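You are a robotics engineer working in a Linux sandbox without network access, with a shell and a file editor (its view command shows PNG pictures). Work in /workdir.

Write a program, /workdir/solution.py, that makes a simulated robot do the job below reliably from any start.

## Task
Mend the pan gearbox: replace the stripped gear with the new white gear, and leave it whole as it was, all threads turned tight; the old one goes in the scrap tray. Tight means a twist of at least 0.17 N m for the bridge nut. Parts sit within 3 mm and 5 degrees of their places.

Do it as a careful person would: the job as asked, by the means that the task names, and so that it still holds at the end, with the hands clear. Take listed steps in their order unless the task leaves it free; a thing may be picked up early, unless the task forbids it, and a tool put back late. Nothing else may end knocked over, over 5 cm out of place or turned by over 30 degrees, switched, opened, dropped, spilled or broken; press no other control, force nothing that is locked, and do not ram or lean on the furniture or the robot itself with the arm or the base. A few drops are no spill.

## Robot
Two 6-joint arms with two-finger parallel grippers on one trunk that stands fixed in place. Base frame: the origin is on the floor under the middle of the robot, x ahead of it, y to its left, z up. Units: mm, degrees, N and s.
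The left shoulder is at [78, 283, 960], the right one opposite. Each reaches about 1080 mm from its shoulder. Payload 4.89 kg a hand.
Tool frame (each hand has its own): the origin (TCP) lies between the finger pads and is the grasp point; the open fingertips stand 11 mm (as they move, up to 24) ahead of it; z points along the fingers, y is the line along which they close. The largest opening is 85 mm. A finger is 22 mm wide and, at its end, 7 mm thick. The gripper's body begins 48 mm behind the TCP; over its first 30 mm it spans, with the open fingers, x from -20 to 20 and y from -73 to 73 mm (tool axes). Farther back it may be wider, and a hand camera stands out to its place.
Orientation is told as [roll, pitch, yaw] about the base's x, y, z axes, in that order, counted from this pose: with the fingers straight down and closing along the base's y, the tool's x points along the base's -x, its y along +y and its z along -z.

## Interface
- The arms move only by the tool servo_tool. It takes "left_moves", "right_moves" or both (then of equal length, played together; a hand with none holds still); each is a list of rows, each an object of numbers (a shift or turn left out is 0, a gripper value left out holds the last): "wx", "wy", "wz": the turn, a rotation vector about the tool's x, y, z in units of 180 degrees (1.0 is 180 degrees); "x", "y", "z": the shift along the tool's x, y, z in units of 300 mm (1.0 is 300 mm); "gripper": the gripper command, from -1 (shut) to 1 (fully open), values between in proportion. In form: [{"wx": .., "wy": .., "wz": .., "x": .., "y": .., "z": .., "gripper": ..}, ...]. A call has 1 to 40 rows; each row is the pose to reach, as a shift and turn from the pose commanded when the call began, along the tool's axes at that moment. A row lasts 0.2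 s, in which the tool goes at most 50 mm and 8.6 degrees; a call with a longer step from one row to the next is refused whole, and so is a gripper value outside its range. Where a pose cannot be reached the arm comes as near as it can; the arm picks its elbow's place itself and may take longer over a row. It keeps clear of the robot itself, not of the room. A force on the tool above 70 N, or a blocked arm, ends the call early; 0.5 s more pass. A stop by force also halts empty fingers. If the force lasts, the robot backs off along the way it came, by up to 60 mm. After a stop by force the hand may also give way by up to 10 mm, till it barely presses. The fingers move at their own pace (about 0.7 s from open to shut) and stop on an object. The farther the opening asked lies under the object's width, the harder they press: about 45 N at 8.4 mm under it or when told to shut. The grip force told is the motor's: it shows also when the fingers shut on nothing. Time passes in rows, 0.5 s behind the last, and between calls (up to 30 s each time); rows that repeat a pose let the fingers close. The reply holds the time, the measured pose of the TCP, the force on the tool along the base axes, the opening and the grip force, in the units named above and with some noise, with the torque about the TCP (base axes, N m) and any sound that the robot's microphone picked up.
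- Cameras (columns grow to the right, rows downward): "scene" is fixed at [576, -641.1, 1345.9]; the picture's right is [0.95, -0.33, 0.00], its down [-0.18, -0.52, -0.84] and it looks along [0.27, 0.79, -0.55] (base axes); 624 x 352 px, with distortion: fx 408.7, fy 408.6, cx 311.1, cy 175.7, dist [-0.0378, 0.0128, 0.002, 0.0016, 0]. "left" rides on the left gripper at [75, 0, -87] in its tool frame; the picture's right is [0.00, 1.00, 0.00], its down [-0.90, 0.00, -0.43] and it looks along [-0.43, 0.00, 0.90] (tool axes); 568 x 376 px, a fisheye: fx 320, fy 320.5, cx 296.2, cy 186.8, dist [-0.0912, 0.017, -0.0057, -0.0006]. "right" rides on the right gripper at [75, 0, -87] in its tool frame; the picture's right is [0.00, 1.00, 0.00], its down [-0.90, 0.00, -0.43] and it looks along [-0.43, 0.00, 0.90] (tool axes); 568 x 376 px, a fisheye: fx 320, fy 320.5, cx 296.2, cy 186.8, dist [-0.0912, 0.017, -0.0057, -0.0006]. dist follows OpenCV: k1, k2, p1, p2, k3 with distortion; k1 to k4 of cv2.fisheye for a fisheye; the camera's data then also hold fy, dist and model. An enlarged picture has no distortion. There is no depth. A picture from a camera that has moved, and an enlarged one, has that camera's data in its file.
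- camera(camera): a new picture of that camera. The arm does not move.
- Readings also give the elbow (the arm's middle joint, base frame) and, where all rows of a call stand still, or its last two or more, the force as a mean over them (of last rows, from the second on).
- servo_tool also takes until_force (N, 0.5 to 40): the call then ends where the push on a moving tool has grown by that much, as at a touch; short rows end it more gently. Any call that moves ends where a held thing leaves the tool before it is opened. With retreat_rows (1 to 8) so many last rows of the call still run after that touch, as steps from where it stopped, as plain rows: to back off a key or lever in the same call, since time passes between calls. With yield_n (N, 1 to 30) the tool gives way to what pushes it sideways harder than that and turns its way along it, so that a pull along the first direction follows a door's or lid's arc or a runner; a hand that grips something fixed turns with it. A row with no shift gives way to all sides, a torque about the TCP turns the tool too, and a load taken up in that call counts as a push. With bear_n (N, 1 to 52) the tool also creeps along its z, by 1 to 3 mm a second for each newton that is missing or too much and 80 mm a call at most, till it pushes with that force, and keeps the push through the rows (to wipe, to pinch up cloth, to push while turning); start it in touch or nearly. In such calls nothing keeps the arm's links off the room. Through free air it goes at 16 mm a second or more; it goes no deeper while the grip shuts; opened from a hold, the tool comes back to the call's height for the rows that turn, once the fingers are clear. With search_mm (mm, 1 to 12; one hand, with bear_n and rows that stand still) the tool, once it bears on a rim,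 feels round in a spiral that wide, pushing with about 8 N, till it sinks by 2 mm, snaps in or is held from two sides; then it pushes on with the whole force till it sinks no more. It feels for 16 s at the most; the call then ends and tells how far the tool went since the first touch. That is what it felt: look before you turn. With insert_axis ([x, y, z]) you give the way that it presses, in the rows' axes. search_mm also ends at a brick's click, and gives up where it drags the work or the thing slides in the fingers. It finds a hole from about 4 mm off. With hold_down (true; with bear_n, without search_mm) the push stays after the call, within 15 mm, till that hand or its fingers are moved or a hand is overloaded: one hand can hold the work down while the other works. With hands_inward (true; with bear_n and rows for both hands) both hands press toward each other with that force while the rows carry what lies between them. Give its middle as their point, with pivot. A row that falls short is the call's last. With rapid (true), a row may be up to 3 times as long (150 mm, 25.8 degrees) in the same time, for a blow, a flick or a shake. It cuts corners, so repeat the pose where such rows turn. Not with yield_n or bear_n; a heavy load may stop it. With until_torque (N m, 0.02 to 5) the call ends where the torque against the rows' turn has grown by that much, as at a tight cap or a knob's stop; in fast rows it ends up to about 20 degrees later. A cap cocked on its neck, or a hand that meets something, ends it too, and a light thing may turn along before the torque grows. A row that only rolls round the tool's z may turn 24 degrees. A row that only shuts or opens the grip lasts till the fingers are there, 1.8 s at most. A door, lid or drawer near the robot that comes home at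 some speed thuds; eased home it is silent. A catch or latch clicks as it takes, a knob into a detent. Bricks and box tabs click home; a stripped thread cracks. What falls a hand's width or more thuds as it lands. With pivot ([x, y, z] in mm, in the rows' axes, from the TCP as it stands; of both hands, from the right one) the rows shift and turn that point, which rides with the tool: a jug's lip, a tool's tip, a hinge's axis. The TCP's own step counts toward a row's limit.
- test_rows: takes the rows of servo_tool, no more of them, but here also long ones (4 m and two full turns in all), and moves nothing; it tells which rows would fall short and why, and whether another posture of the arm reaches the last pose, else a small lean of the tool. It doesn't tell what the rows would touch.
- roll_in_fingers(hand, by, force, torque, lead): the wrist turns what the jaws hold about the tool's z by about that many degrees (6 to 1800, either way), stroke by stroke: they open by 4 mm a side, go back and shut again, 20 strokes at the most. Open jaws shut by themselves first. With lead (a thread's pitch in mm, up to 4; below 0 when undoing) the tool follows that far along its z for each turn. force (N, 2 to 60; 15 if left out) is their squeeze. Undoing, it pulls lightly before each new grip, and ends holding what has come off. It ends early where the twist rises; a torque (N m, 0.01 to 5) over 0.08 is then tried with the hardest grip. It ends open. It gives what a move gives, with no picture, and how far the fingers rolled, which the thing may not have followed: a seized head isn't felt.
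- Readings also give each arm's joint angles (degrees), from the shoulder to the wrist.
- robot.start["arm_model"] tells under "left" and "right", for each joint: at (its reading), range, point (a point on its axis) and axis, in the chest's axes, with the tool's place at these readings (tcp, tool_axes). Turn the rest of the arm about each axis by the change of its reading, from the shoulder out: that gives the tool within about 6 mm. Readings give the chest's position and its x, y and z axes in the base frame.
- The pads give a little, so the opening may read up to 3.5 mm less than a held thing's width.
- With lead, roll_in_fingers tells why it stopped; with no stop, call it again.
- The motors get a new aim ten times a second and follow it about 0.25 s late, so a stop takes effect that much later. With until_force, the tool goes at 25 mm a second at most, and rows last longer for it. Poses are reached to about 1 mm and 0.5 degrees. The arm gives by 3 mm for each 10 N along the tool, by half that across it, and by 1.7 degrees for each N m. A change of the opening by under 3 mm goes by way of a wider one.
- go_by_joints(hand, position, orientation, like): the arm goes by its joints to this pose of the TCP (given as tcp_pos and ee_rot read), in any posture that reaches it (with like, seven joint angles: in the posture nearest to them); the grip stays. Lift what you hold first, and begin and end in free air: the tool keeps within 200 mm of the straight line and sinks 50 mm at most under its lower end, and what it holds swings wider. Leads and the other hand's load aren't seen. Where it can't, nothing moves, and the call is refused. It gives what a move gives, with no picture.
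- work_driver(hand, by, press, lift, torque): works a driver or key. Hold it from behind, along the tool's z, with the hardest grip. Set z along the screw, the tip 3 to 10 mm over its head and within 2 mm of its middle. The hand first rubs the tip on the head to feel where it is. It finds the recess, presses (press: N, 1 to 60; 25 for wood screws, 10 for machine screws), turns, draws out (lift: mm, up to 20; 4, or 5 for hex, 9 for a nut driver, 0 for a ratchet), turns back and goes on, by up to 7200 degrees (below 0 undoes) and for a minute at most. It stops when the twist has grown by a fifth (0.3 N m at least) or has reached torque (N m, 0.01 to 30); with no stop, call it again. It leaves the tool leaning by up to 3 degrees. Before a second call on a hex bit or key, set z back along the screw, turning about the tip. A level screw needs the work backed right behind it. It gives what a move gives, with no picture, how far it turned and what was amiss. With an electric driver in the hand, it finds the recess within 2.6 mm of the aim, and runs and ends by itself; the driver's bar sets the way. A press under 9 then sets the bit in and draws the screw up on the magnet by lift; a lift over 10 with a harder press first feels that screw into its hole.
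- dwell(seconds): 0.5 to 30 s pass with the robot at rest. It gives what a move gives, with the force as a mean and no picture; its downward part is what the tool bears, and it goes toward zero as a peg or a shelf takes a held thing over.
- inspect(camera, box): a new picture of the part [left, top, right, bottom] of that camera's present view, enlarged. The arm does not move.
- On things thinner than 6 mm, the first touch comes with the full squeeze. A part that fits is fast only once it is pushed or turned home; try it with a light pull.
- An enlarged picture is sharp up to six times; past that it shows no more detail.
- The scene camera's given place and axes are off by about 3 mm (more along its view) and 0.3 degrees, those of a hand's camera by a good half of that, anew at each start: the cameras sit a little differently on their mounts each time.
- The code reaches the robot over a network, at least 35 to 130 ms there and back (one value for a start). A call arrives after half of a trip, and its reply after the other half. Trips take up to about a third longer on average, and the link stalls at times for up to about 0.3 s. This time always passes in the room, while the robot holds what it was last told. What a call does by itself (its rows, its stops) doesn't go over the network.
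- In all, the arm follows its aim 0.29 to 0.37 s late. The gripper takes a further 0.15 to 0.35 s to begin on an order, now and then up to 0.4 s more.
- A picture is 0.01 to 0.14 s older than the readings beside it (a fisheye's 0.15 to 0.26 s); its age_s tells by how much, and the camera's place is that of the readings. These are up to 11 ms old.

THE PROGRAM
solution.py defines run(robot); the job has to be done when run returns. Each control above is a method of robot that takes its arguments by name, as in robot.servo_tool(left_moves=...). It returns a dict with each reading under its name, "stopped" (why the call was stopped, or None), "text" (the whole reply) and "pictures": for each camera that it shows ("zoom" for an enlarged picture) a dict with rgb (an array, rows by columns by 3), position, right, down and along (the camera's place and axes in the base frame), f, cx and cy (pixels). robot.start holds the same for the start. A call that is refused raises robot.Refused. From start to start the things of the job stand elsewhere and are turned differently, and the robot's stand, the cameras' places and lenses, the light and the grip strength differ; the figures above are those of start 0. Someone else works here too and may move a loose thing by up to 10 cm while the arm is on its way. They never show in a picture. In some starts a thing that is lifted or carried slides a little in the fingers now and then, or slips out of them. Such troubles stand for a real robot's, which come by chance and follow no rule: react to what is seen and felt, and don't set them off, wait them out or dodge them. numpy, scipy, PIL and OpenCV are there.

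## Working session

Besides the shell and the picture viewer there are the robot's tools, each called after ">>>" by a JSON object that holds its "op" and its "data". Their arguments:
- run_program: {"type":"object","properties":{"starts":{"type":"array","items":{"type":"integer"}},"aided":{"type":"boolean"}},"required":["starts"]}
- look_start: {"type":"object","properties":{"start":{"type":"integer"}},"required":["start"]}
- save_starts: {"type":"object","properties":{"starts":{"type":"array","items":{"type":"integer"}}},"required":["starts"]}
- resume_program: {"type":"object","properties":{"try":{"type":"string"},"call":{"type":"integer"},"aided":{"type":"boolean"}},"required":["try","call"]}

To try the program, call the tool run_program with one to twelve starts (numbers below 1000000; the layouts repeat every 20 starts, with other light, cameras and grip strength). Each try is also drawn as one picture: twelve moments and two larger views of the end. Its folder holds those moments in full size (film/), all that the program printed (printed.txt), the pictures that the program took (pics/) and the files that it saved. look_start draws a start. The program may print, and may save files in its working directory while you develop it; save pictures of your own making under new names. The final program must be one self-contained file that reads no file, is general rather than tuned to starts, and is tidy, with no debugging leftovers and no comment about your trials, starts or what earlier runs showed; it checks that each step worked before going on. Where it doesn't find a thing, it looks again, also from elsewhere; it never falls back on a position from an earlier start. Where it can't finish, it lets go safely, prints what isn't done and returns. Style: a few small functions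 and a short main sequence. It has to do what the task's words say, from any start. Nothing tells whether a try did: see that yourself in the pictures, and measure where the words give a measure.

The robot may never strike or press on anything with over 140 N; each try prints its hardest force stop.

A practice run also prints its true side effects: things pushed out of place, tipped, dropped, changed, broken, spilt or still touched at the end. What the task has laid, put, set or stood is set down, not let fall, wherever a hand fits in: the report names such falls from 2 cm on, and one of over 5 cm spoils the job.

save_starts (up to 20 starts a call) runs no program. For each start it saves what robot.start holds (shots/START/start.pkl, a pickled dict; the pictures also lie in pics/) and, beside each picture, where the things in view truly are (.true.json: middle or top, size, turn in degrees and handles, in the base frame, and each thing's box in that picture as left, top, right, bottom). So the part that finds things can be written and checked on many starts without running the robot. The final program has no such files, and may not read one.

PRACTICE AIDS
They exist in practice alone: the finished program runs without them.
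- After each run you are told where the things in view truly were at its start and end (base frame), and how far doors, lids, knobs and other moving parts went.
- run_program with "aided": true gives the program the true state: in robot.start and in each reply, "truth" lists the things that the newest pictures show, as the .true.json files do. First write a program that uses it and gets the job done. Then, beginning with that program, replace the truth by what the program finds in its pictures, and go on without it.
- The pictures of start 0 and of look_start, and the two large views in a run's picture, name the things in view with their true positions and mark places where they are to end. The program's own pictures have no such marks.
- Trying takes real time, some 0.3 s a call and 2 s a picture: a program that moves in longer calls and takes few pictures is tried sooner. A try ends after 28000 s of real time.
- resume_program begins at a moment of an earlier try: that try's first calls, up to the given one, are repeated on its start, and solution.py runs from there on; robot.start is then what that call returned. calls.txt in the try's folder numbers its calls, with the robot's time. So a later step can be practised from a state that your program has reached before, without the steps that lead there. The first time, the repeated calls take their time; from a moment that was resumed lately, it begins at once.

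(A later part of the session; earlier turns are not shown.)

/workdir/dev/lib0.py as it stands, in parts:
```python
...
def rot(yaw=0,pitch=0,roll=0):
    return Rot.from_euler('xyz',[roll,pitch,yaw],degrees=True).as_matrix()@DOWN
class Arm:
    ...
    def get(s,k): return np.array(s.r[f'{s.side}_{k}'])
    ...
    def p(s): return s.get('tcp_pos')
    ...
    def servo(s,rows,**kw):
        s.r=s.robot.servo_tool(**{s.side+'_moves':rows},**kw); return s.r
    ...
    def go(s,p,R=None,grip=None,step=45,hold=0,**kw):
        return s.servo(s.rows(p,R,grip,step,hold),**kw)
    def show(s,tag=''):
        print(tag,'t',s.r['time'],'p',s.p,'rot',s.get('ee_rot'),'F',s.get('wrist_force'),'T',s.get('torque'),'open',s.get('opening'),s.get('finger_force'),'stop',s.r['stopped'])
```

View /tmp/m.png

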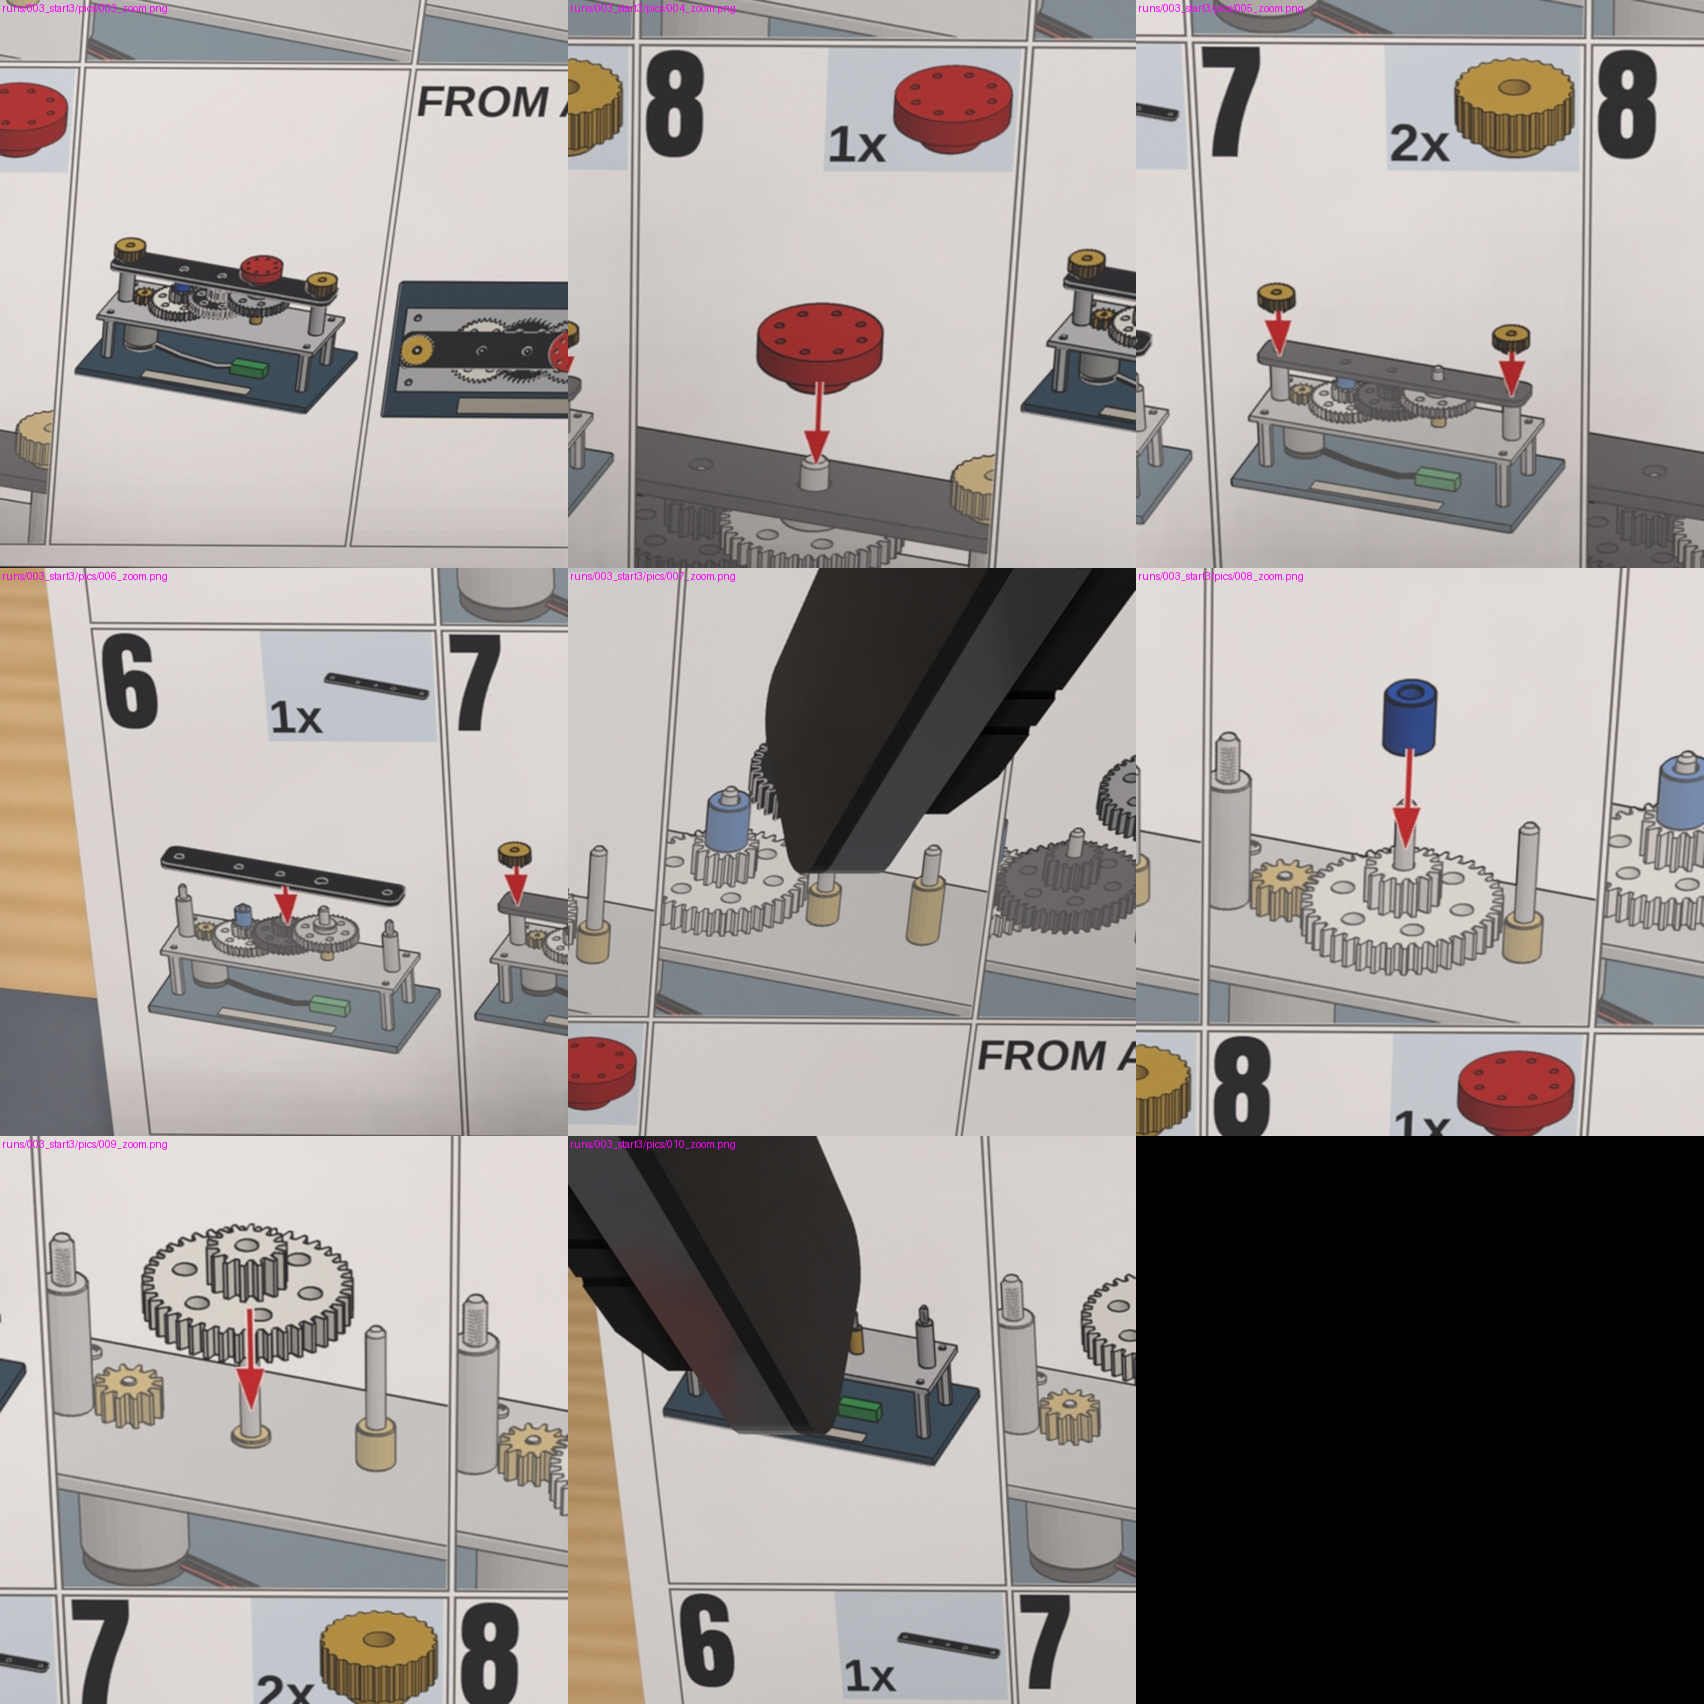

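View /tmp/m2.png

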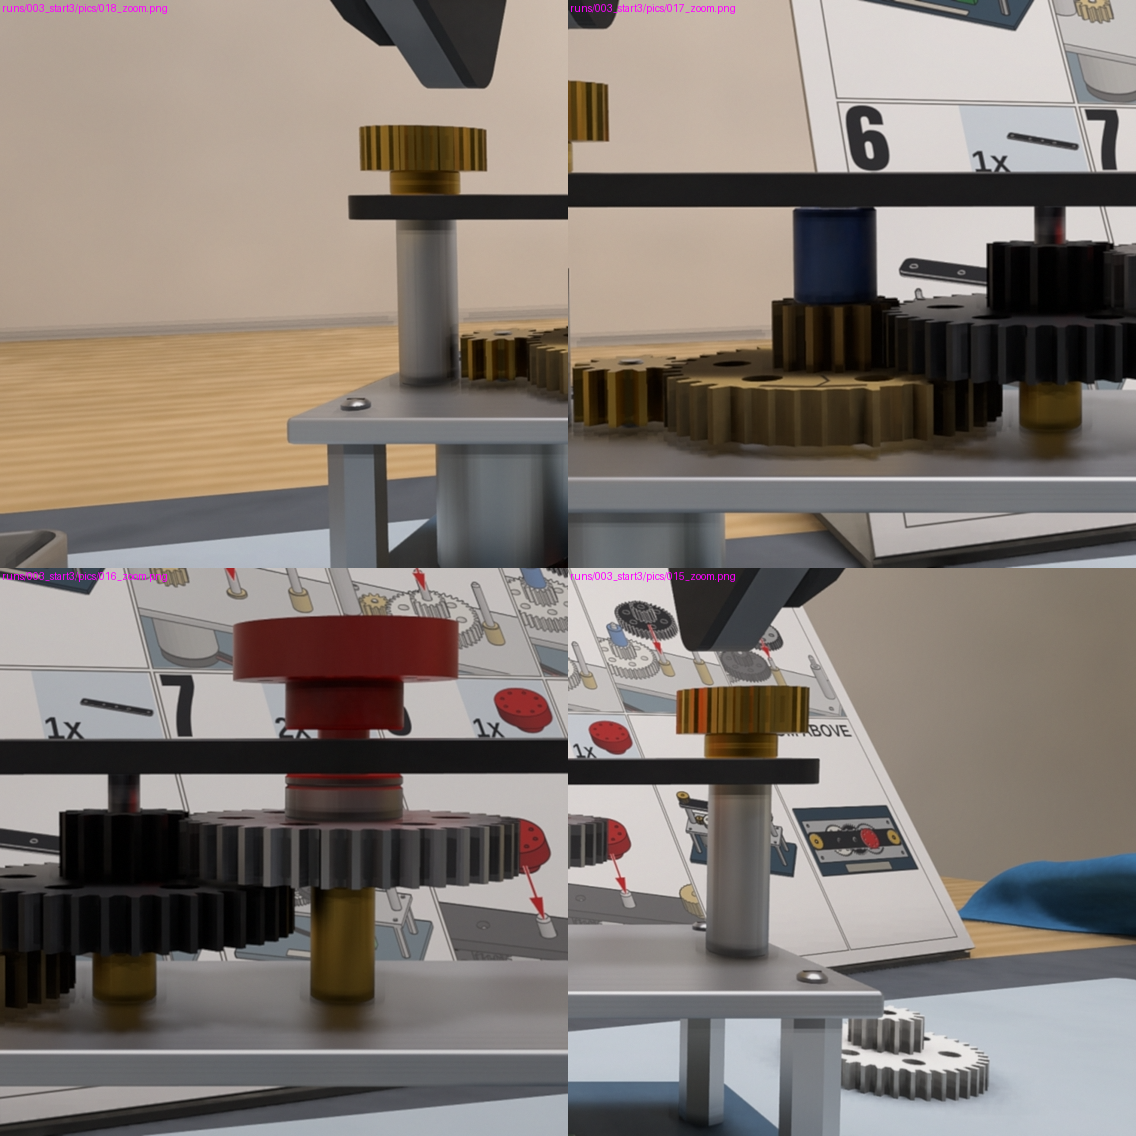

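```bash
cd /workdir; cat > /tmp/a.py <<'E'
import json,pickle,glob,numpy as np
for s in range(20):
    d=pickle.load(open(f'shots/{s}/start.pkl','rb'))
    T={}
    for c in ['left','right','scene']:
        for t in json.load(open(f'shots/{s}/pics/000_{c}.true.json'))['things']:
            T[(t['name'],tuple(t.get('centre',t.get('top'))))]=t
    out=[]
    for side in ('left','right'):
        m=d['arm_model'][side];P=np.array(m['point']);A=np.array(m['axis'])
        pl=lambda v:np.linalg.norm(v-A[1]*(v@A[1]))
        L=(pl(P[3]-P[1]),pl(P[4]-P[3]),abs((P[6]-P[5])@A[5]),abs((P[5]-P[0])@A[1]),abs((np.array(m['tcp'])-P[5])@A[6]))
        if side=='left':print(s,P[0],np.round(L,1),end=' ')
        o=[]
        for (n,c),t in sorted(T.items()):
            if n in('bridge nut','white gear','scrap','output gear','stripped gear'):
                h=c[2]+L[4]-960
                r=np.hypot(np.sqrt((L[0]+L[1])**2-h*h)+L[2],L[3])
                o.append(f"{n.split()[0][:5]}:{r-np.hypot(c[0]-P[0][0],c[1]-P[0][1]):4.0f}")
        out.append(' '.join(o))
    print(' | '.join(out))
E
python3 /tmp/a.py
```

```text
0 [ 60. 420.   0.] [425.  392.  100.  133.9 242.1] bridg: 126 bridg: -13 outpu:  34 scrap: 113 strip:  92 white: -18 | bridg:  22 bridg:  31 outpu:  33 scrap:-156 strip:  33 white: 162
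1 [ 60. 420.   0.] [425.  392.  100.  134.  242.1] bridg:  99 bridg:  44 outpu:  67 scrap: 148 strip:  91 white: -70 | bridg:-120 bridg: -23 outpu: -50 scrap:-176 strip: -85 white:   5
2 [ 60. 420.   0.] [425. 392. 100. 134. 242.] bridg: -22 bridg: -39 outpu: -22 scrap: 125 strip: -26 white:-192 | bridg: 136 bridg: -13 outpu:  91 scrap:  -0 strip:  35 white:  47
3 [ 60. 420.   0.] [425.  392.1 100.  134.  242. ] bridg:  48 bridg:  71 outpu:  61 scrap: 123 strip:  72 white: -53 | bridg:  85 bridg: -45 outpu:  47 scrap:-111 strip:  -2 white:  81
4 [ 60. 420.   0.] [425.  392.  100.1 134.  242. ] bridg:-140 bridg: -89 outpu:-118 scrap: -73 strip: -95 white:   8 | bridg:  95 bridg:  -2 outpu:  69 scrap:-183 strip:  34 white:  14
5 [ 60. 420.   0.] [425.  392.  100.  134.  242.1] bridg:  41 bridg:  73 outpu:  57 scrap:  60 strip:  72 white: -46 | bridg: -32 bridg:-146 outpu: -65 scrap:-240 strip:-108 white:  15
6 [ 60. 420.   0.] [425.1 392.  100.  134.  242. ] bridg: 161 bridg:  12 outpu:  62 scrap: 122 strip: 125 white: -88 | bridg:  41 bridg:  35 outpu:  42 scrap:-115 strip:  48 white: 150
7 [ 60. 420.   0.] [425.  392.  100.  134.  242.1] bridg:  84 bridg: -67 outpu: -16 scrap: 106 strip:  46 white:-151 | bridg:  74 bridg:  57 outpu:  68 scrap: -18 strip:  78 white: 116
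8 [ 60. 420.   0.] [425. 392. 100. 134. 242.] bridg: -66 bridg:   5 outpu: -39 scrap:  75 strip:  -7 white:-221 | bridg: 104 bridg:  17 outpu:  81 scrap: -42 strip:  50 white:  15
9 [ 60. 420.   0.] [425. 392. 100. 134. 242.] bridg:  59 bridg: -23 outpu:   8 scrap:  99 strip:  44 white:-101 | bridg: -39 bridg:  36 outpu:  17 scrap:-164 strip: -10 white:  19
10 [ 60. 420.   0.] [425.  392.  100.  134.  242.1] bridg:  47 bridg:  91 outpu:  66 scrap:  88 strip:  87 white:-134 | bridg:  56 bridg: -58 outpu:  24 scrap:-165 strip: -18 white:  63
11 [ 60. 420.   0.] [424.9 392.  100.  134.1 242. ] bridg:  60 bridg: -66 outpu: -22 scrap: 124 strip:  31 white:-168 | bridg:  51 bridg:  76 outpu:  74 scrap:  -5 strip:  66 white:  99
12 [ 60. 420.   0.] [425.  391.9 100.  134.  242. ] bridg:  57 bridg: -20 outpu:  10 scrap:  88 strip:  44 white:-179 | bridg: -81 bridg:  -5 outpu: -25 scrap:-136 strip: -52 white:  36
13 [ 60. 420.   0.] [425.  392.  100.  134.  242.1] bridg:  18 bridg:  22 outpu:  25 scrap:  65 strip:  30 white:-177 | bridg: 120 bridg: -20 outpu:  79 scrap:-161 strip:  27 white: -40
14 [ 60. 420.   0.] [425. 392. 100. 134. 242.] bridg: 171 bridg: 148 outpu: 170 scrap: 137 strip: 163 white: -36 | bridg:  85 bridg: -72 outpu:  38 scrap:-178 strip: -21 white:  12
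15 [ 60. 420.   0.] [425. 392. 100. 134. 242.] bridg: -23 bridg: -21 outpu: -17 scrap: 104 strip: -13 white:-182 | bridg: 107 bridg: -31 outpu:  67 scrap: -36 strip:  15 white:  55
16 [ 60. 420.   0.] [425.  392.  100.  134.  242.1] bridg:  59 bridg: 127 outpu:  86 scrap: 107 strip: 116 white: -38 | bridg:  66 bridg: -31 outpu:  40 scrap:-141 strip:   4 white:  95
17 [ 60. 420.   0.] [425.  392.  100.  134.  242.1] bridg:  31 bridg: 107 outpu:  60 scrap:  97 strip:  94 white:-135 | bridg: 112 bridg:  19 outpu:  87 scrap: -87 strip:  54 white:  36
18 [ 60. 420.   0.] [424.9 392.  100.  134.  242.1] bridg:  58 bridg:-109 outpu: -54 scrap:  45 strip:  15 white:-196 | bridg: 139 bridg:  68 outpu:  96 scrap: -12 strip: 126 white: 101
19 [ 60. 420.   0.] [425.  392.   99.9 134.  242.1] bridg: 121 bridg:  18 outpu:  55 scrap:  55 strip:  99 white: -86 | bridg:-115 bridg: -69 outpu: -79 scrap:-249 strip: -95 white:  13
```

View /tmp/all1.png

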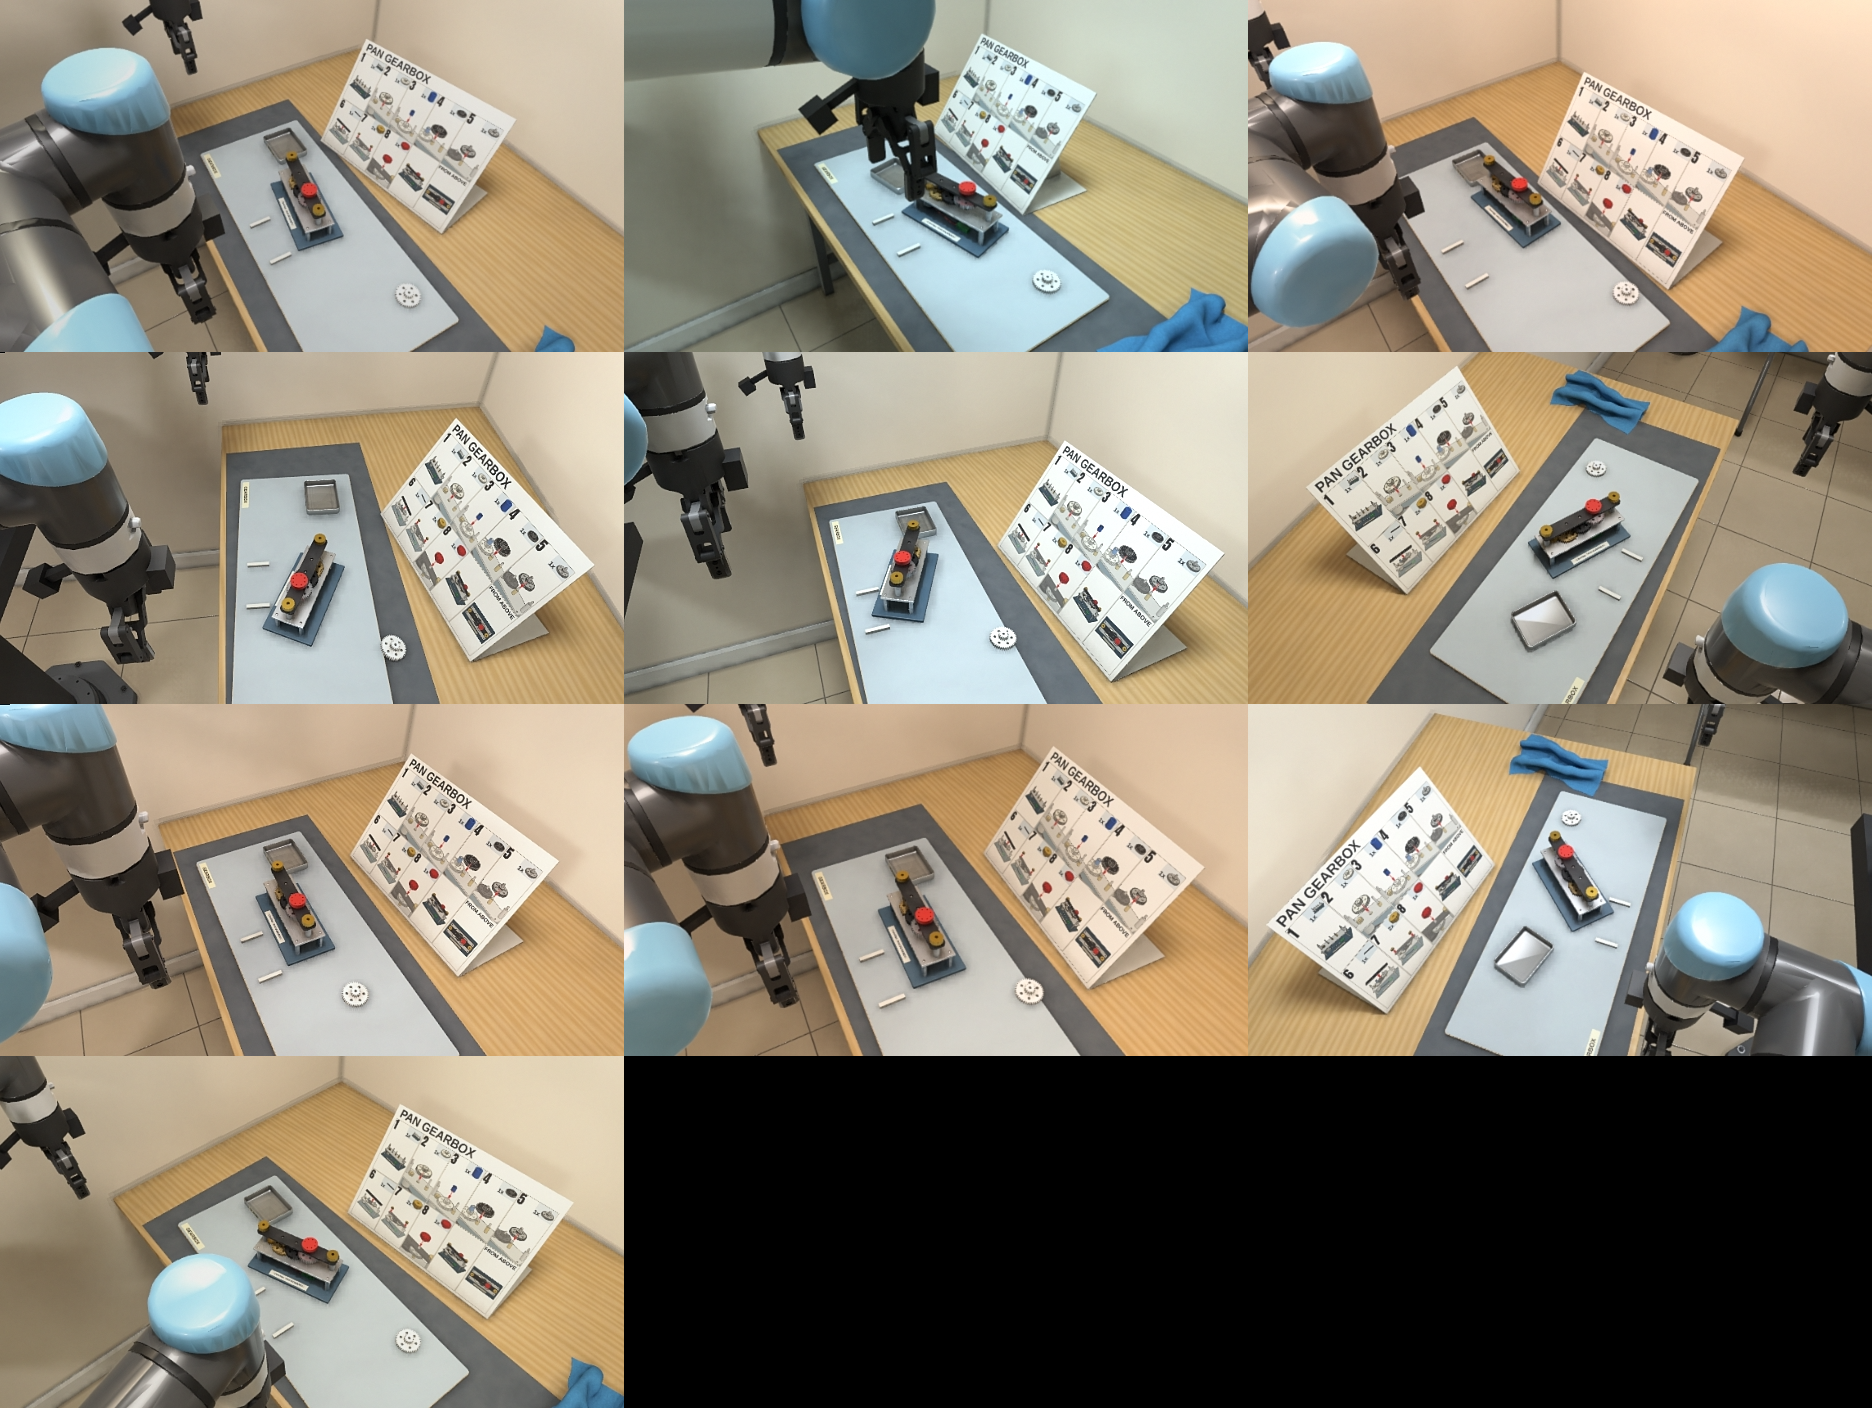

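```bash
cd /workdir; cat >> dev/lib0.py <<'E'
def truth(robot,names=None):
    T=robot.camera(camera='scene').get('truth',[])
    for t in T:
        if names is None or any(n in t['name'] for n in names): print('    ',t['name'],t.get('centre'),t['yaw'],t.get('tilt'))
def extra(r):
    return [l for l in r['text'].split('\n') if not l.startswith(('left_','right_','chest','time'))]
E
cat dev/lib0.py > solution.py; cat >> solution.py <<'E'
def run(robot):
    a=Arm(robot,'right')
    R=rot(-3)
    a.go([792,-27,920],R,grip=50); a.show()
    a.go([792,-27,874],R,step=15,hold=2); a.show()
    a.go([792,-27,874],R,hold=2); a.show()
    a.servo([{'gripper':26/42.5-1}]); a.show('grip')
    for i in range(8):
        a.servo([{'z':-1.5/300}]*3); a.show('pull'); print(extra(a.r))
    truth(robot,['hub','frame','output'])
    a.go([792,-27,920],R); a.show()
    a.go([720,-200,920],R); a.go([720,-200,790],R); a.show()
    a.go([720,-200,770],R,step=1,until_force=3); a.show('down');print(extra(a.r))
    a.servo([{'gripper':45/42.5-1}]); a.show('open')
    a.go([720,-200,920],R)
    a.go([789,-81,920],R,grip=40); a.show()
    a.go([789,-81,871],R,step=15,hold=2); a.show()
    a.go([789,-81,871],R,hold=2); a.show()
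    for i in range(8):
        a.r=robot.roll_in_fingers(hand='right',by=-360,force=30,torque=0.6,lead=-1.0); a.show('roll'); print(extra(a.r))
        truth(robot,['nut','frame'])
        if a.get('finger_force')>3: break
E
```

```text
(no output)
```

>>> {"op": "run_program", "data": {"starts": [17], "aided": true}}

```text
start 17: the program ran to its end; ended at 286 s after 36 calls; force stops 0; side effects: gb nut1 is still touched; picture: runs/004_start17/film.png
truly, at the start (base frame, mm): gearbox frame middle [793.0, 4.0, 800.0], turned -93.0 degrees; white gear middle [922.0, -198.0, 758.0], turned -127.0 degrees; black gear middle [794.0, 7.0, 824.0], turned -93.0 degrees; output gear middle [792.0, -27.0, 838.0], turned -93.0 degrees; gearbox bridge middle [793.0, 4.0, 842.0], turned -93.0 degrees; bridge nut middle [798.0, 89.0, 851.0], turned -93.0 degrees; bridge nut middle [789.0, -81.0, 851.0], turned -93.0 degrees; turntable hub middle [792.0, -27.0, 853.0], turned -93.0 degrees; stripped gear middle [795.0, 40.0, 815.0], turned -93.0 degrees; scrap top [860.0, 202.0, 753.0], turned -91.0 degrees; gearbox project board middle [789.0, -51.0, 748.0], turned -91.0 degrees; scrap tray middle [860.0, 202.0, 759.0], turned -91.0 degrees
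truly, at the end (base frame, mm): gearbox frame middle [793.0, 4.0, 800.0], turned -93.0 degrees; white gear middle [922.0, -198.0, 758.0], turned -127.0 degrees; black gear middle [793.0, 7.0, 824.0], turned -93.0 degrees; output gear middle [792.0, -27.0, 838.0], turned -93.0 degrees; gearbox bridge middle [793.0, 4.0, 842.0], turned -93.0 degrees; bridge nut middle [798.0, 89.0, 851.0], turned -93.0 degrees; bridge nut middle [787.0, -81.0, 862.0], turned 73.0 degrees; turntable hub middle [720.0, -200.0, 757.0], turned -93.0 degrees; stripped gear middle [795.0, 40.0, 815.0], turned -93.0 degrees; scrap top [860.0, 202.0, 753.0], turned -91.0 degrees; gearbox project board middle [789.0, -51.0, 748.0], turned -91.0 degrees; scrap tray middle [860.0, 202.0, 759.0], turned -91.0 degrees; leaflet middle [1135.0, -36.0, 873.0], turned -93.0 degrees
t [ 0.1 -0.1 -2.9] F [-0.1  0.5  0. ] T [-0.02  0.02 -0.01] open 40.6 0.0 stop None
 t 33.7 p [790.3 -80.3 869.9] rot [ 0.3 -0.1 -3.4] F [0.2 0.  0.4] T [-0.05 -0.01  0.  ] open 40.6 0.0 stop None
 t 35.1 p [789.3 -80.5 871.5] rot [-0.2  0.1 -2.9] F [-0.3  0.4 -0.1] T [-0.02  0.   -0.02] open 40.6 0.1 stop None
roll t 75.3 p [788.2 -80.4 873.1] rot [-0.2  0.6 -3. ] F [-0.5  0.1  0.1] T [-0.01  0.01 -0.01] open 37.7 0.1 stop None
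['fingers rolled: -360.0', 'strokes: 4']
     gearbox frame [793.0, 4.0, 800.0] -93.0 0
     bridge nut [798.0, 89.0, 851.0] -93.0 0
     bridge nut [789.0, -81.0, 852.0] -93.0 0
roll t 115.1 p [789.6 -81.1 874.4] rot [ 0.2  0.5 -3.5] F [0.  0.5 0. ] T [-0.03  0.01  0.  ] open 37.8 0.1 stop None
['fingers rolled: -360.0', 'strokes: 4']
     gearbox frame [793.0, 4.0, 800.0] -93.0 0
     bridge nut [798.0, 89.0, 851.0] -93.0 0
     bridge nut [789.0, -81.0, 853.0] -94.0 0
roll t 155.2 p [789.5 -81.2 875. ] rot [ 0.7  0.6 -3.7] F [ 0.4 -0.1 -0.2] T [ 0.02 -0.01  0.  ] open 37.8 0.1 stop None
['fingers rolled: -360.0', 'strokes: 4']
     gearbox frame [793.0, 4.0, 800.0] -93.0 0
     bridge nut [798.0, 89.0, 851.0] -93.0 0
     bridge nut [789.0, -81.0, 854.0] -94.0 0
roll t 196.1 p [788.7 -81.2 875.9] rot [ 0.5  0.5 -4.2] F [0.  0.1 0.5] T [-0.01 -0.01  0.  ] open 37.8 0.1 stop None
['fingers rolled: -360.0', 'strokes: 4']
     gearbox frame [793.0, 4.0, 800.0] -93.0 0
     bridge nut [798.0, 89.0, 851.0] -93.0 0
     bridge nut [789.0, -81.0, 855.0] -95.0 0
roll t 236.3 p [789.2 -81.5 876.8] rot [ 1.1  0.3 -4.3] F [-0.7 -0.9  0.2] T [0.   0.01 0.01] open 37.8 0.1 stop None
['fingers rolled: -360.0', 'strokes: 4']
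     gearbox frame [793.0, 4.0, 800.0] -93.0 0
     bridge nut [798.0, 89.0, 851.0] -93.0 0
     bridge nut [789.0, -81.0, 856.0] -95.0 0
roll t 275.8 p [788.2 -81.5 877.7] rot [ 1.7  0.2 -4.5] F [0.4 0.6 0.6] T [ 0.02  0.02 -0.01] open 37.8 0.2 stop None
['fingers rolled: -360.0', 'strokes: 4']
     gearbox frame [793.0, 4.0, 800.0] -93.0 0
     bridge nut [798.0, 89.0, 851.0] -93.0 0
     bridge nut [789.0, -81.0, 857.0] -96.0 0
roll t 285.6 p [788.2 -81.4 883.1] rot [ -1.5  -0.4 165.4] F [ 0.2 -0.6  0.3] T [-0.02  0.   -0.03] open 25.0 36.6 stop it has come off its thread and is still held
['fingers rolled: -170.0', 'strokes: 2', 'stopped: it has come off its thread and is still held']
     gearbox frame [793.0, 4.0, 800.0] -93.0 0
     bridge nut [798.0, 89.0, 851.0] -93.0 0
     bridge nut [787.0, -81.0, 862.0] 73.0 3
```

```bash
cd /workdir; d=$(ls -d runs/* | tail -1); cat $d/printed.txt
```

```text
 t 2.3 p [789.4 -26.7 916.6] rot [-0.1  0.  -2.9] F [ 0.7 -0.2 -0.2] T [-0.04  0.01 -0.01] open 50.3 0.1 stop None
 t 4.1 p [793.2 -26.6 875.9] rot [ 0.  -0.1 -2.9] F [-0.2 -0.3  0.7] T [ 0.01 -0.02  0.05] open 50.3 0.1 stop None
 t 5.5 p [792.6 -27.5 874.4] rot [ 0.  -0.1 -2.9] F [-0.6  0.1 -0.3] T [0.01 0.   0.  ] open 50.3 0.1 stop None
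grip t 7.7 p [792.6 -27.5 874.5] rot [ 0.  -0.1 -2.9] F [ 0.6 -0.7  0.7] T [ 0.01 -0.01  0.01] open 34.3 36.1 stop None
pull t 9.1 p [792.6 -27.5 874.9] rot [ 0.  -0.1 -2.9] F [-0.1  0.4 -4.8] T [ 0.02  0.02 -0.02] open 34.3 36.3 stop None
["right joints allow a turn about the tool's z of: [150.0, -190.0]"]
pull t 10.5 p [792.9 -27.5 878.4] rot [ 0.  -0.2 -2.9] F [-0.8 -0.2 -0.3] T [-0.03  0.01 -0.01] open 34.3 36.7 stop None
["right joints allow a turn about the tool's z of: [150.0, -190.0]", 'heard: pop']
pull t 11.9 p [793.3 -27.4 879.8] rot [ 0.  -0.1 -2.9] F [ 0.  -0.5 -0.1] T [-0.03  0.01  0.01] open 34.3 35.8 stop None
["right joints allow a turn about the tool's z of: [150.0, -190.0]"]
pull t 13.2 p [793.3 -27.3 881.3] rot [ 0.  -0.1 -2.9] F [-0.3 -0.6  0. ] T [0.01 0.   0.  ] open 34.3 36.3 stop None
["right joints allow a turn about the tool's z of: [150.0, -190.0]"]
pull t 14.6 p [793.2 -27.4 883.5] rot [ 0.  -0.1 -2.9] F [ 0.4 -1.  -0.7] T [ 0.02 -0.02  0.  ] open 34.3 36.3 stop None
["right joints allow a turn about the tool's z of: [150.0, -190.0]"]
pull t 16.0 p [793.3 -27.4 885. ] rot [ 0.  -0.1 -2.9] F [-0.2 -0.2 -0.1] T [-0.01 -0.02  0.  ] open 34.3 35.4 stop None
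["right joints allow a turn about the tool's z of: [150.0, -190.0]"]
pull t 17.3 p [792.6 -27.2 886.6] rot [ 0.  -0.1 -2.9] F [ 0.8 -0.3 -0.5] T [-0.04 -0.03  0.01] open 34.3 36.4 stop None
["right joints allow a turn about the tool's z of: [150.0, -190.0]"]
pull t 18.7 p [792.6 -27.2 887.6] rot [ 0.  -0.1 -2.9] F [-1.1  0.9  0. ] T [-0.02 -0.01  0.  ] open 34.3 35.9 stop None
["right joints allow a turn about the tool's z of: [150.0, -190.0]"]
     gearbox frame [793.0, 4.0, 800.0] -93.0 0
     output gear [792.0, -27.0, 838.0] -93.0 0
     turntable hub [792.0, -27.0, 866.0] -93.0 0
 t 19.8 p [793.7 -27.7 920.5] rot [ 0.2  0.4 -3.4] F [-0.2 -1.   0. ] T [0.02 0.01 0.02] open 34.3 36.0 stop None
 t 22.9 p [ 721.6 -198.2  790. ] rot [-0.1  0.  -2.9] F [ 0.5  0.3 -0.5] T [0.02 0.   0.01] open 34.3 35.9 stop None
down t 27.2 p [ 720.9 -200.   778.3] rot [-0.1  0.  -2.9] F [0.  0.8 0.1] T [0.   0.01 0.04] open 34.3 36.0 stop stopped in row 18 (right hand): the force on the tool changed by as much as was asked; the commanded pose now lies on the row's line, as far along as the tool got
["right joints allow a turn about the tool's z of: [160.0, -180.0]", "stopped in row 18 (right hand): the force on the tool changed by as much as was asked; the commanded pose now lies on the row's line, as far along as the tool got"]
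open t 28.6 p [ 720.1 -199.8  778.1] rot [-0.1  0.  -2.9] F [-0.2 -0.4 -0.1] T [-0.02  0.    0.02] open 45.6 0.1 stop None
 t 31.7 p [788.3 -82.  921.2] rot [ 0.1 -0.1 -2.9] F [-0.1  0.5  0. ] T [-0.02  0.02 -0.01] open 40.6 0.0 stop None
 t 33.7 p [790.3 -80.3 869.9] rot [ 0.3 -0.1 -3.4] F [0.2 0.  0.4] T [-0.05 -0.01  0.  ] open 40.6 0.0 stop None
 t 35.1 p [789.3 -80.5 871.5] rot [-0.2  0.1 -2.9] F [-0.3  0.4 -0.1] T [-0.02  0.   -0.02] open 40.6 0.1 stop None
roll t 75.3 p [788.2 -80.4 873.1] rot [-0.2  0.6 -3. ] F [-0.5  0.1  0.1] T [-0.01  0.01 -0.01] open 37.7 0.1 stop None
['fingers rolled: -360.0', 'strokes: 4']
     gearbox frame [793.0, 4.0, 800.0] -93.0 0
     bridge nut [798.0, 89.0, 851.0] -93.0 0
     bridge nut [789.0, -81.0, 852.0] -93.0 0
roll t 115.1 p [789.6 -81.1 874.4] rot [ 0.2  0.5 -3.5] F [0.  0.5 0. ] T [-0.03  0.01  0.  ] open 37.8 0.1 stop None
['fingers rolled: -360.0', 'strokes: 4']
     gearbox frame [793.0, 4.0, 800.0] -93.0 0
     bridge nut [798.0, 89.0, 851.0] -93.0 0
     bridge nut [789.0, -81.0, 853.0] -94.0 0
roll t 155.2 p [789.5 -81.2 875. ] rot [ 0.7  0.6 -3.7] F [ 0.4 -0.1 -0.2] T [ 0.02 -0.01  0.  ] open 37.8 0.1 stop None
['fingers rolled: -360.0', 'strokes: 4']
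     gearbox frame [793.0, 4.0, 800.0] -93.0 0
     bridge nut [798.0, 89.0, 851.0] -93.0 0
     bridge nut [789.0, -81.0, 854.0] -94.0 0
roll t 196.1 p [788.7 -81.2 875.9] rot [ 0.5  0.5 -4.2] F [0.  0.1 0.5] T [-0.01 -0.01  0.  ] open 37.8 0.1 stop None
['fingers rolled: -360.0', 'strokes: 4']
     gearbox frame [793.0, 4.0, 800.0] -93.0 0
     bridge nut [798.0, 89.0, 851.0] -93.0 0
     bridge nut [789.0, -81.0, 855.0] -95.0 0
roll t 236.3 p [789.2 -81.5 876.8] rot [ 1.1  0.3 -4.3] F [-0.7 -0.9  0.2] T [0.   0.01 0.01] open 37.8 0.1 stop None
['fingers rolled: -360.0', 'strokes: 4']
     gearbox frame [793.0, 4.0, 800.0] -93.0 0
     bridge nut [798.0, 89.0, 851.0] -93.0 0
     bridge nut [789.0, -81.0, 856.0] -95.0 0
roll t 275.8 p [788.2 -81.5 877.7] rot [ 1.7  0.2 -4.5] F [0.4 0.6 0.6] T [ 0.02  0.02 -0.01] open 37.8 0.2 stop None
['fingers rolled: -360.0', 'strokes: 4']
     gearbox frame [793.0, 4.0, 800.0] -93.0 0
     bridge nut [798.0, 89.0, 851.0] -93.0 0
     bridge nut [789.0, -81.0, 857.0] -96.0 0
roll t 285.6 p [788.2 -81.4 883.1] rot [ -1.5  -0.4 165.4] F [ 0.2 -0.6  0.3] T [-0.02  0.   -0.03] open 25.0 36.6 stop it has come off its thread and is still held
['fingers rolled: -170.0', 'strokes: 2', 'stopped: it has come off its thread and is still held']
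     gearbox frame [793.0, 4.0, 800.0] -93.0 0
     bridge nut [798.0, 89.0, 851.0] -93.0 0
     bridge nut [787.0, -81.0, 862.0] 73.0 3
```

```bash
cd /workdir; cat dev/lib0.py > solution.py; cat >> solution.py <<'E'
import time
class Cmd(Arm):
    def init(s): s.cp,s.cR=Arm.p.fget(s),Arm.R.fget(s)
    def to(s,p,R=None,grip=None,step=45,hold=0,**kw):
        R=s.cR if R is None else R
        d=s.cR.T@(np.array(p,float)-s.cp); w=Rot.from_matrix(s.cR.T@R).as_rotvec(degrees=True)
        n=int(max(1,np.ceil(np.linalg.norm(d)/step),np.ceil(np.linalg.norm(w)/(23 if np.linalg.norm(d)<1e-6 and np.linalg.norm(w[:2])<1e-6 else 8))))
        rows=[]
        for i in list(range(1,n+1))+[n]*hold:
            r=dict(zip(['x','y','z','wx','wy','wz'],map(float,np.r_[d/300,w/180]*i/n)))
            if grip is not None: r['gripper']=grip/42.5-1
            rows.append(r)
        s.cp,s.cR=np.array(p,float),R
        s.servo(rows,**kw); s.err('move')
    def err(s,tag):
        print(tag,s.r['time'],round(time.time()-T0,1),np.round(s.p-s.cp,1),np.round(Rot.from_matrix(s.R@s.cR.T).as_rotvec(degrees=True),1),s.get('wrist_force'),s.r['stopped'])
    def wait(s,n=3):
        for i in range(n):
            s.r=s.robot.dwell(seconds=0.5); s.err('   dwell')
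def run(robot):
    global T0;T0=time.time()
    a=Cmd(robot,'right');a.init()
    a.to([700,-150,920],rot(-3),grip=0); a.wait(5)
    a.to([700,-150,870]); a.wait()
    for i in range(4): a.to(a.cp+[0.3,0,0]); a.wait(1)
    for i in range(4): a.to(a.cp+[0,0.3,0]); a.wait(1)
    for i in range(4): a.to(a.cp+[0,0,-0.3]); a.wait(1)
    a.to(a.cp,rot(150)); a.wait(2)
    a.to(a.cp,rot(0)); a.wait(2)
    a.to(a.cp,rot(-140)); a.wait(2)
    a.to(a.cp,rot(-3)); a.wait(2)
    a.to([920,-130,870]); a.wait(); print(a.get('joint angles'))
    for i in range(5):
        a.to(a.cp+[2,0,0]); a.wait(1); print(a.get('joint angles'))
    a.to([786,-130,870]); a.to([786,-130,815],step=15)
    a.to([788,-85,815],step=2,until_force=15); a.show()
    truth(robot,['frame'])
E
```

```text
(no output)
```

>>> {"op": "run_program", "data": {"starts": [17], "aided": true}}

```text
start 17: the program ran to its end; ended at 75 s after 64 calls; force stops 0; side effects: gb nut1 is still touched; picture: runs/005_start17/film.png
truly, at the start (base frame, mm): gearbox frame middle [793.0, 4.0, 800.0], turned -93.0 degrees; white gear middle [922.0, -198.0, 758.0], turned -127.0 degrees; black gear middle [794.0, 7.0, 824.0], turned -93.0 degrees; output gear middle [792.0, -27.0, 838.0], turned -93.0 degrees; gearbox bridge middle [793.0, 4.0, 842.0], turned -93.0 degrees; bridge nut middle [798.0, 89.0, 851.0], turned -93.0 degrees; bridge nut middle [789.0, -81.0, 851.0], turned -93.0 degrees; turntable hub middle [792.0, -27.0, 853.0], turned -93.0 degrees; stripped gear middle [795.0, 40.0, 815.0], turned -93.0 degrees; scrap top [860.0, 202.0, 753.0], turned -91.0 degrees; gearbox project board middle [789.0, -51.0, 748.0], turned -91.0 degrees; scrap tray middle [860.0, 202.0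, 759.0], turned -91.0 degrees
truly, at the end (base frame, mm): gearbox frame middle [793.0, 4.0, 800.0], turned -93.0 degrees; white gear middle [922.0, -198.0, 758.0], turned -127.0 degrees; spacer collar middle [795.0, 40.0, 831.0], turned -93.0 degrees; black gear middle [794.0, 7.0, 824.0], turned -93.0 degrees; output gear middle [792.0, -27.0, 838.0], turned -93.0 degrees; gearbox bridge middle [793.0, 4.0, 842.0], turned -93.0 degrees; bridge nut middle [798.0, 89.0, 851.0], turned -93.0 degrees; bridge nut middle [789.0, -81.0, 851.0], turned -92.0 degrees; turntable hub middle [792.0, -27.0, 853.0], turned -93.0 degrees; stripped gear middle [795.0, 40.0, 815.0], turned -93.0 degrees; scrap top [860.0, 202.0, 753.0], turned -91.0 degrees; gearbox project board middle [789.0, -51.0, 748.0], turned -91.0 degrees; scrap tray middle [860.0, 202.0, 759.0], turned -91.0 degrees; leaflet middle [1135.0, -36.0, 873.0], turned -93.0 degrees
  0.4  0.1] [0.  0.  0.2] [-0.5 -1.  -0.3] None
   dwell 46.0 53.8 [-0.3  0.4  0.1] [0.  0.  0.2] [ 0.1  0.6 -1.4] None
move 48.2 56.7 [ 0.5  0.9 -0.5] [0.  0.1 0.1] [ 0.1 -0.6  0. ] None
   dwell 49.3 58.0 [ 0.6  0.9 -0.4] [-0.1  0.1  0.2] [-0.6 -0.2 -0.3] None
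   dwell 50.4 59.9 [ 0.6  0.9 -0.4] [-0.1  0.1  0.3] [ 0.  -0.3 -0.1] None
move 52.4 62.4 [ 0.7 -0.2 -0.2] [ 0.1 -0.1  0. ] [0.3 0.8 0.2] None
   dwell 53.5 63.6 [ 0.6 -0.2 -0.1] [-0.  -0.1 -0.1] [-0.4 -0.3 -0.1] None
   dwell 54.6 65.0 [ 0.6 -0.2 -0.1] [-0.  -0.1 -0.1] [-0.1 -1.  -0.1] None
move 56.5 68.8 [ 0.1 -0.4  0.2] [ 0.   0.  -0.1] [ 0.5 -0.3  0.4] None
   dwell 57.6 69.9 [ 0.1 -0.4  0.4] [-0.  -0.1 -0.1] [-0.6 -0.2  0.5] None
   dwell 58.8 71.7 [ 0.1 -0.4  0.4] [-0.  -0.1 -0.1] [-0.1  0.4  0.3] None
   dwell 59.9 72.7 [ 0.1 -0.4  0.4] [-0.  -0.1 -0.1] [-0.2 -0.2 -0.6] None
[10.1 72.9  0.  13.1 86.1 90.  13.2]
move 60.8 74.6 [-0.4  0.   0. ] [-0.  -0.1 -0.1] [ 0.3  0.  -0.7] None
   dwell 61.9 76.0 [-0.4 -0.1  0.2] [-0.  -0.1 -0.1] [ 0.2 -0.1  0.1] None
[10.1 73.8  0.  11.3 85.2 90.  13.2]
move 62.9 77.5 [-0.1 -0.1  0.4] [-0.  -0.1 -0.1] [ 0.3 -0.3  0.4] None
   dwell 64.0 79.1 [-0.2 -0.1  0.4] [-0.  -0.1 -0.1] [-0.2  0.6  0.2] None
[10.1 75.6  0.   7.6 83.3 90.  13.2]
move 65.0 80.5 [-0.6  0.6  0.3] [ 0.1 -0.1 -0.1] [-0.6 -0.3  0.5] None
   dwell 66.1 83.7 [-0.5  0.5  0.1] [-0.  -0.1 -0.1] [ 0.5 -0.5  0.6] None
[10.1 77.6  0.   3.4 81.2 90.  13.2]
move 67.2 85.1 [-1.9  0.  -0.6] [ 0.1 -0.2 -0.1] [ 0.1 -0.8  0.5] None
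   dwell 68.3 86.2 [-1.9  0.  -0.6] [ 0.1 -0.2 -0.1] [ 0.3 -0.2  0.5] None
[10.1 78.6  0.   1.5 80.3 90.  13.1]
move 69.3 87.3 [-3.9  0.  -0.6] [ 0.1 -0.2 -0.1] [-0.2  0.  -0.3] None
   dwell 70.4 88.5 [-3.9  0.  -0.6] [ 0.1 -0.2 -0.1] [ 0.   0.1 -0.1] None
[10.1 78.6  0.   1.5 80.3 90.  13.1]
move 72.2 91.8 [-4.5 -1.  -2.7] [ 0.1 -0.4 -0.1] [ 0.2 -0.6  1. ] None
move 73.8 94.3 [-3.7 -0.4  8.6] [ 1.2 -0.9  0. ] [-0.7 -2.  15.7] None
move 75.2 98.8 [ -4.9 -44.7   8.2] [ 2.2 -1.2  0.1] [-0.8 -1.6  1.6] stopped in row 4 (right hand): the force on the tool changed by as much as was asked; the commanded pose now lies on the row's line, as far along as the tool got
 t 75.2 p [ 783.1 -129.7  823.2] rot [ 2.3 -1.1 -2.9] F [-0.8 -1.6  1.6] T [ 0.08 -0.03  0.02] open 0.0 27.0 stop stopped in row 4 (right hand): the force on the tool changed by as much as was asked; the commanded pose now lies on the row's line, as far along as the tool got
     gearbox frame [793.0, 4.0, 800.0] -93.0 0
```

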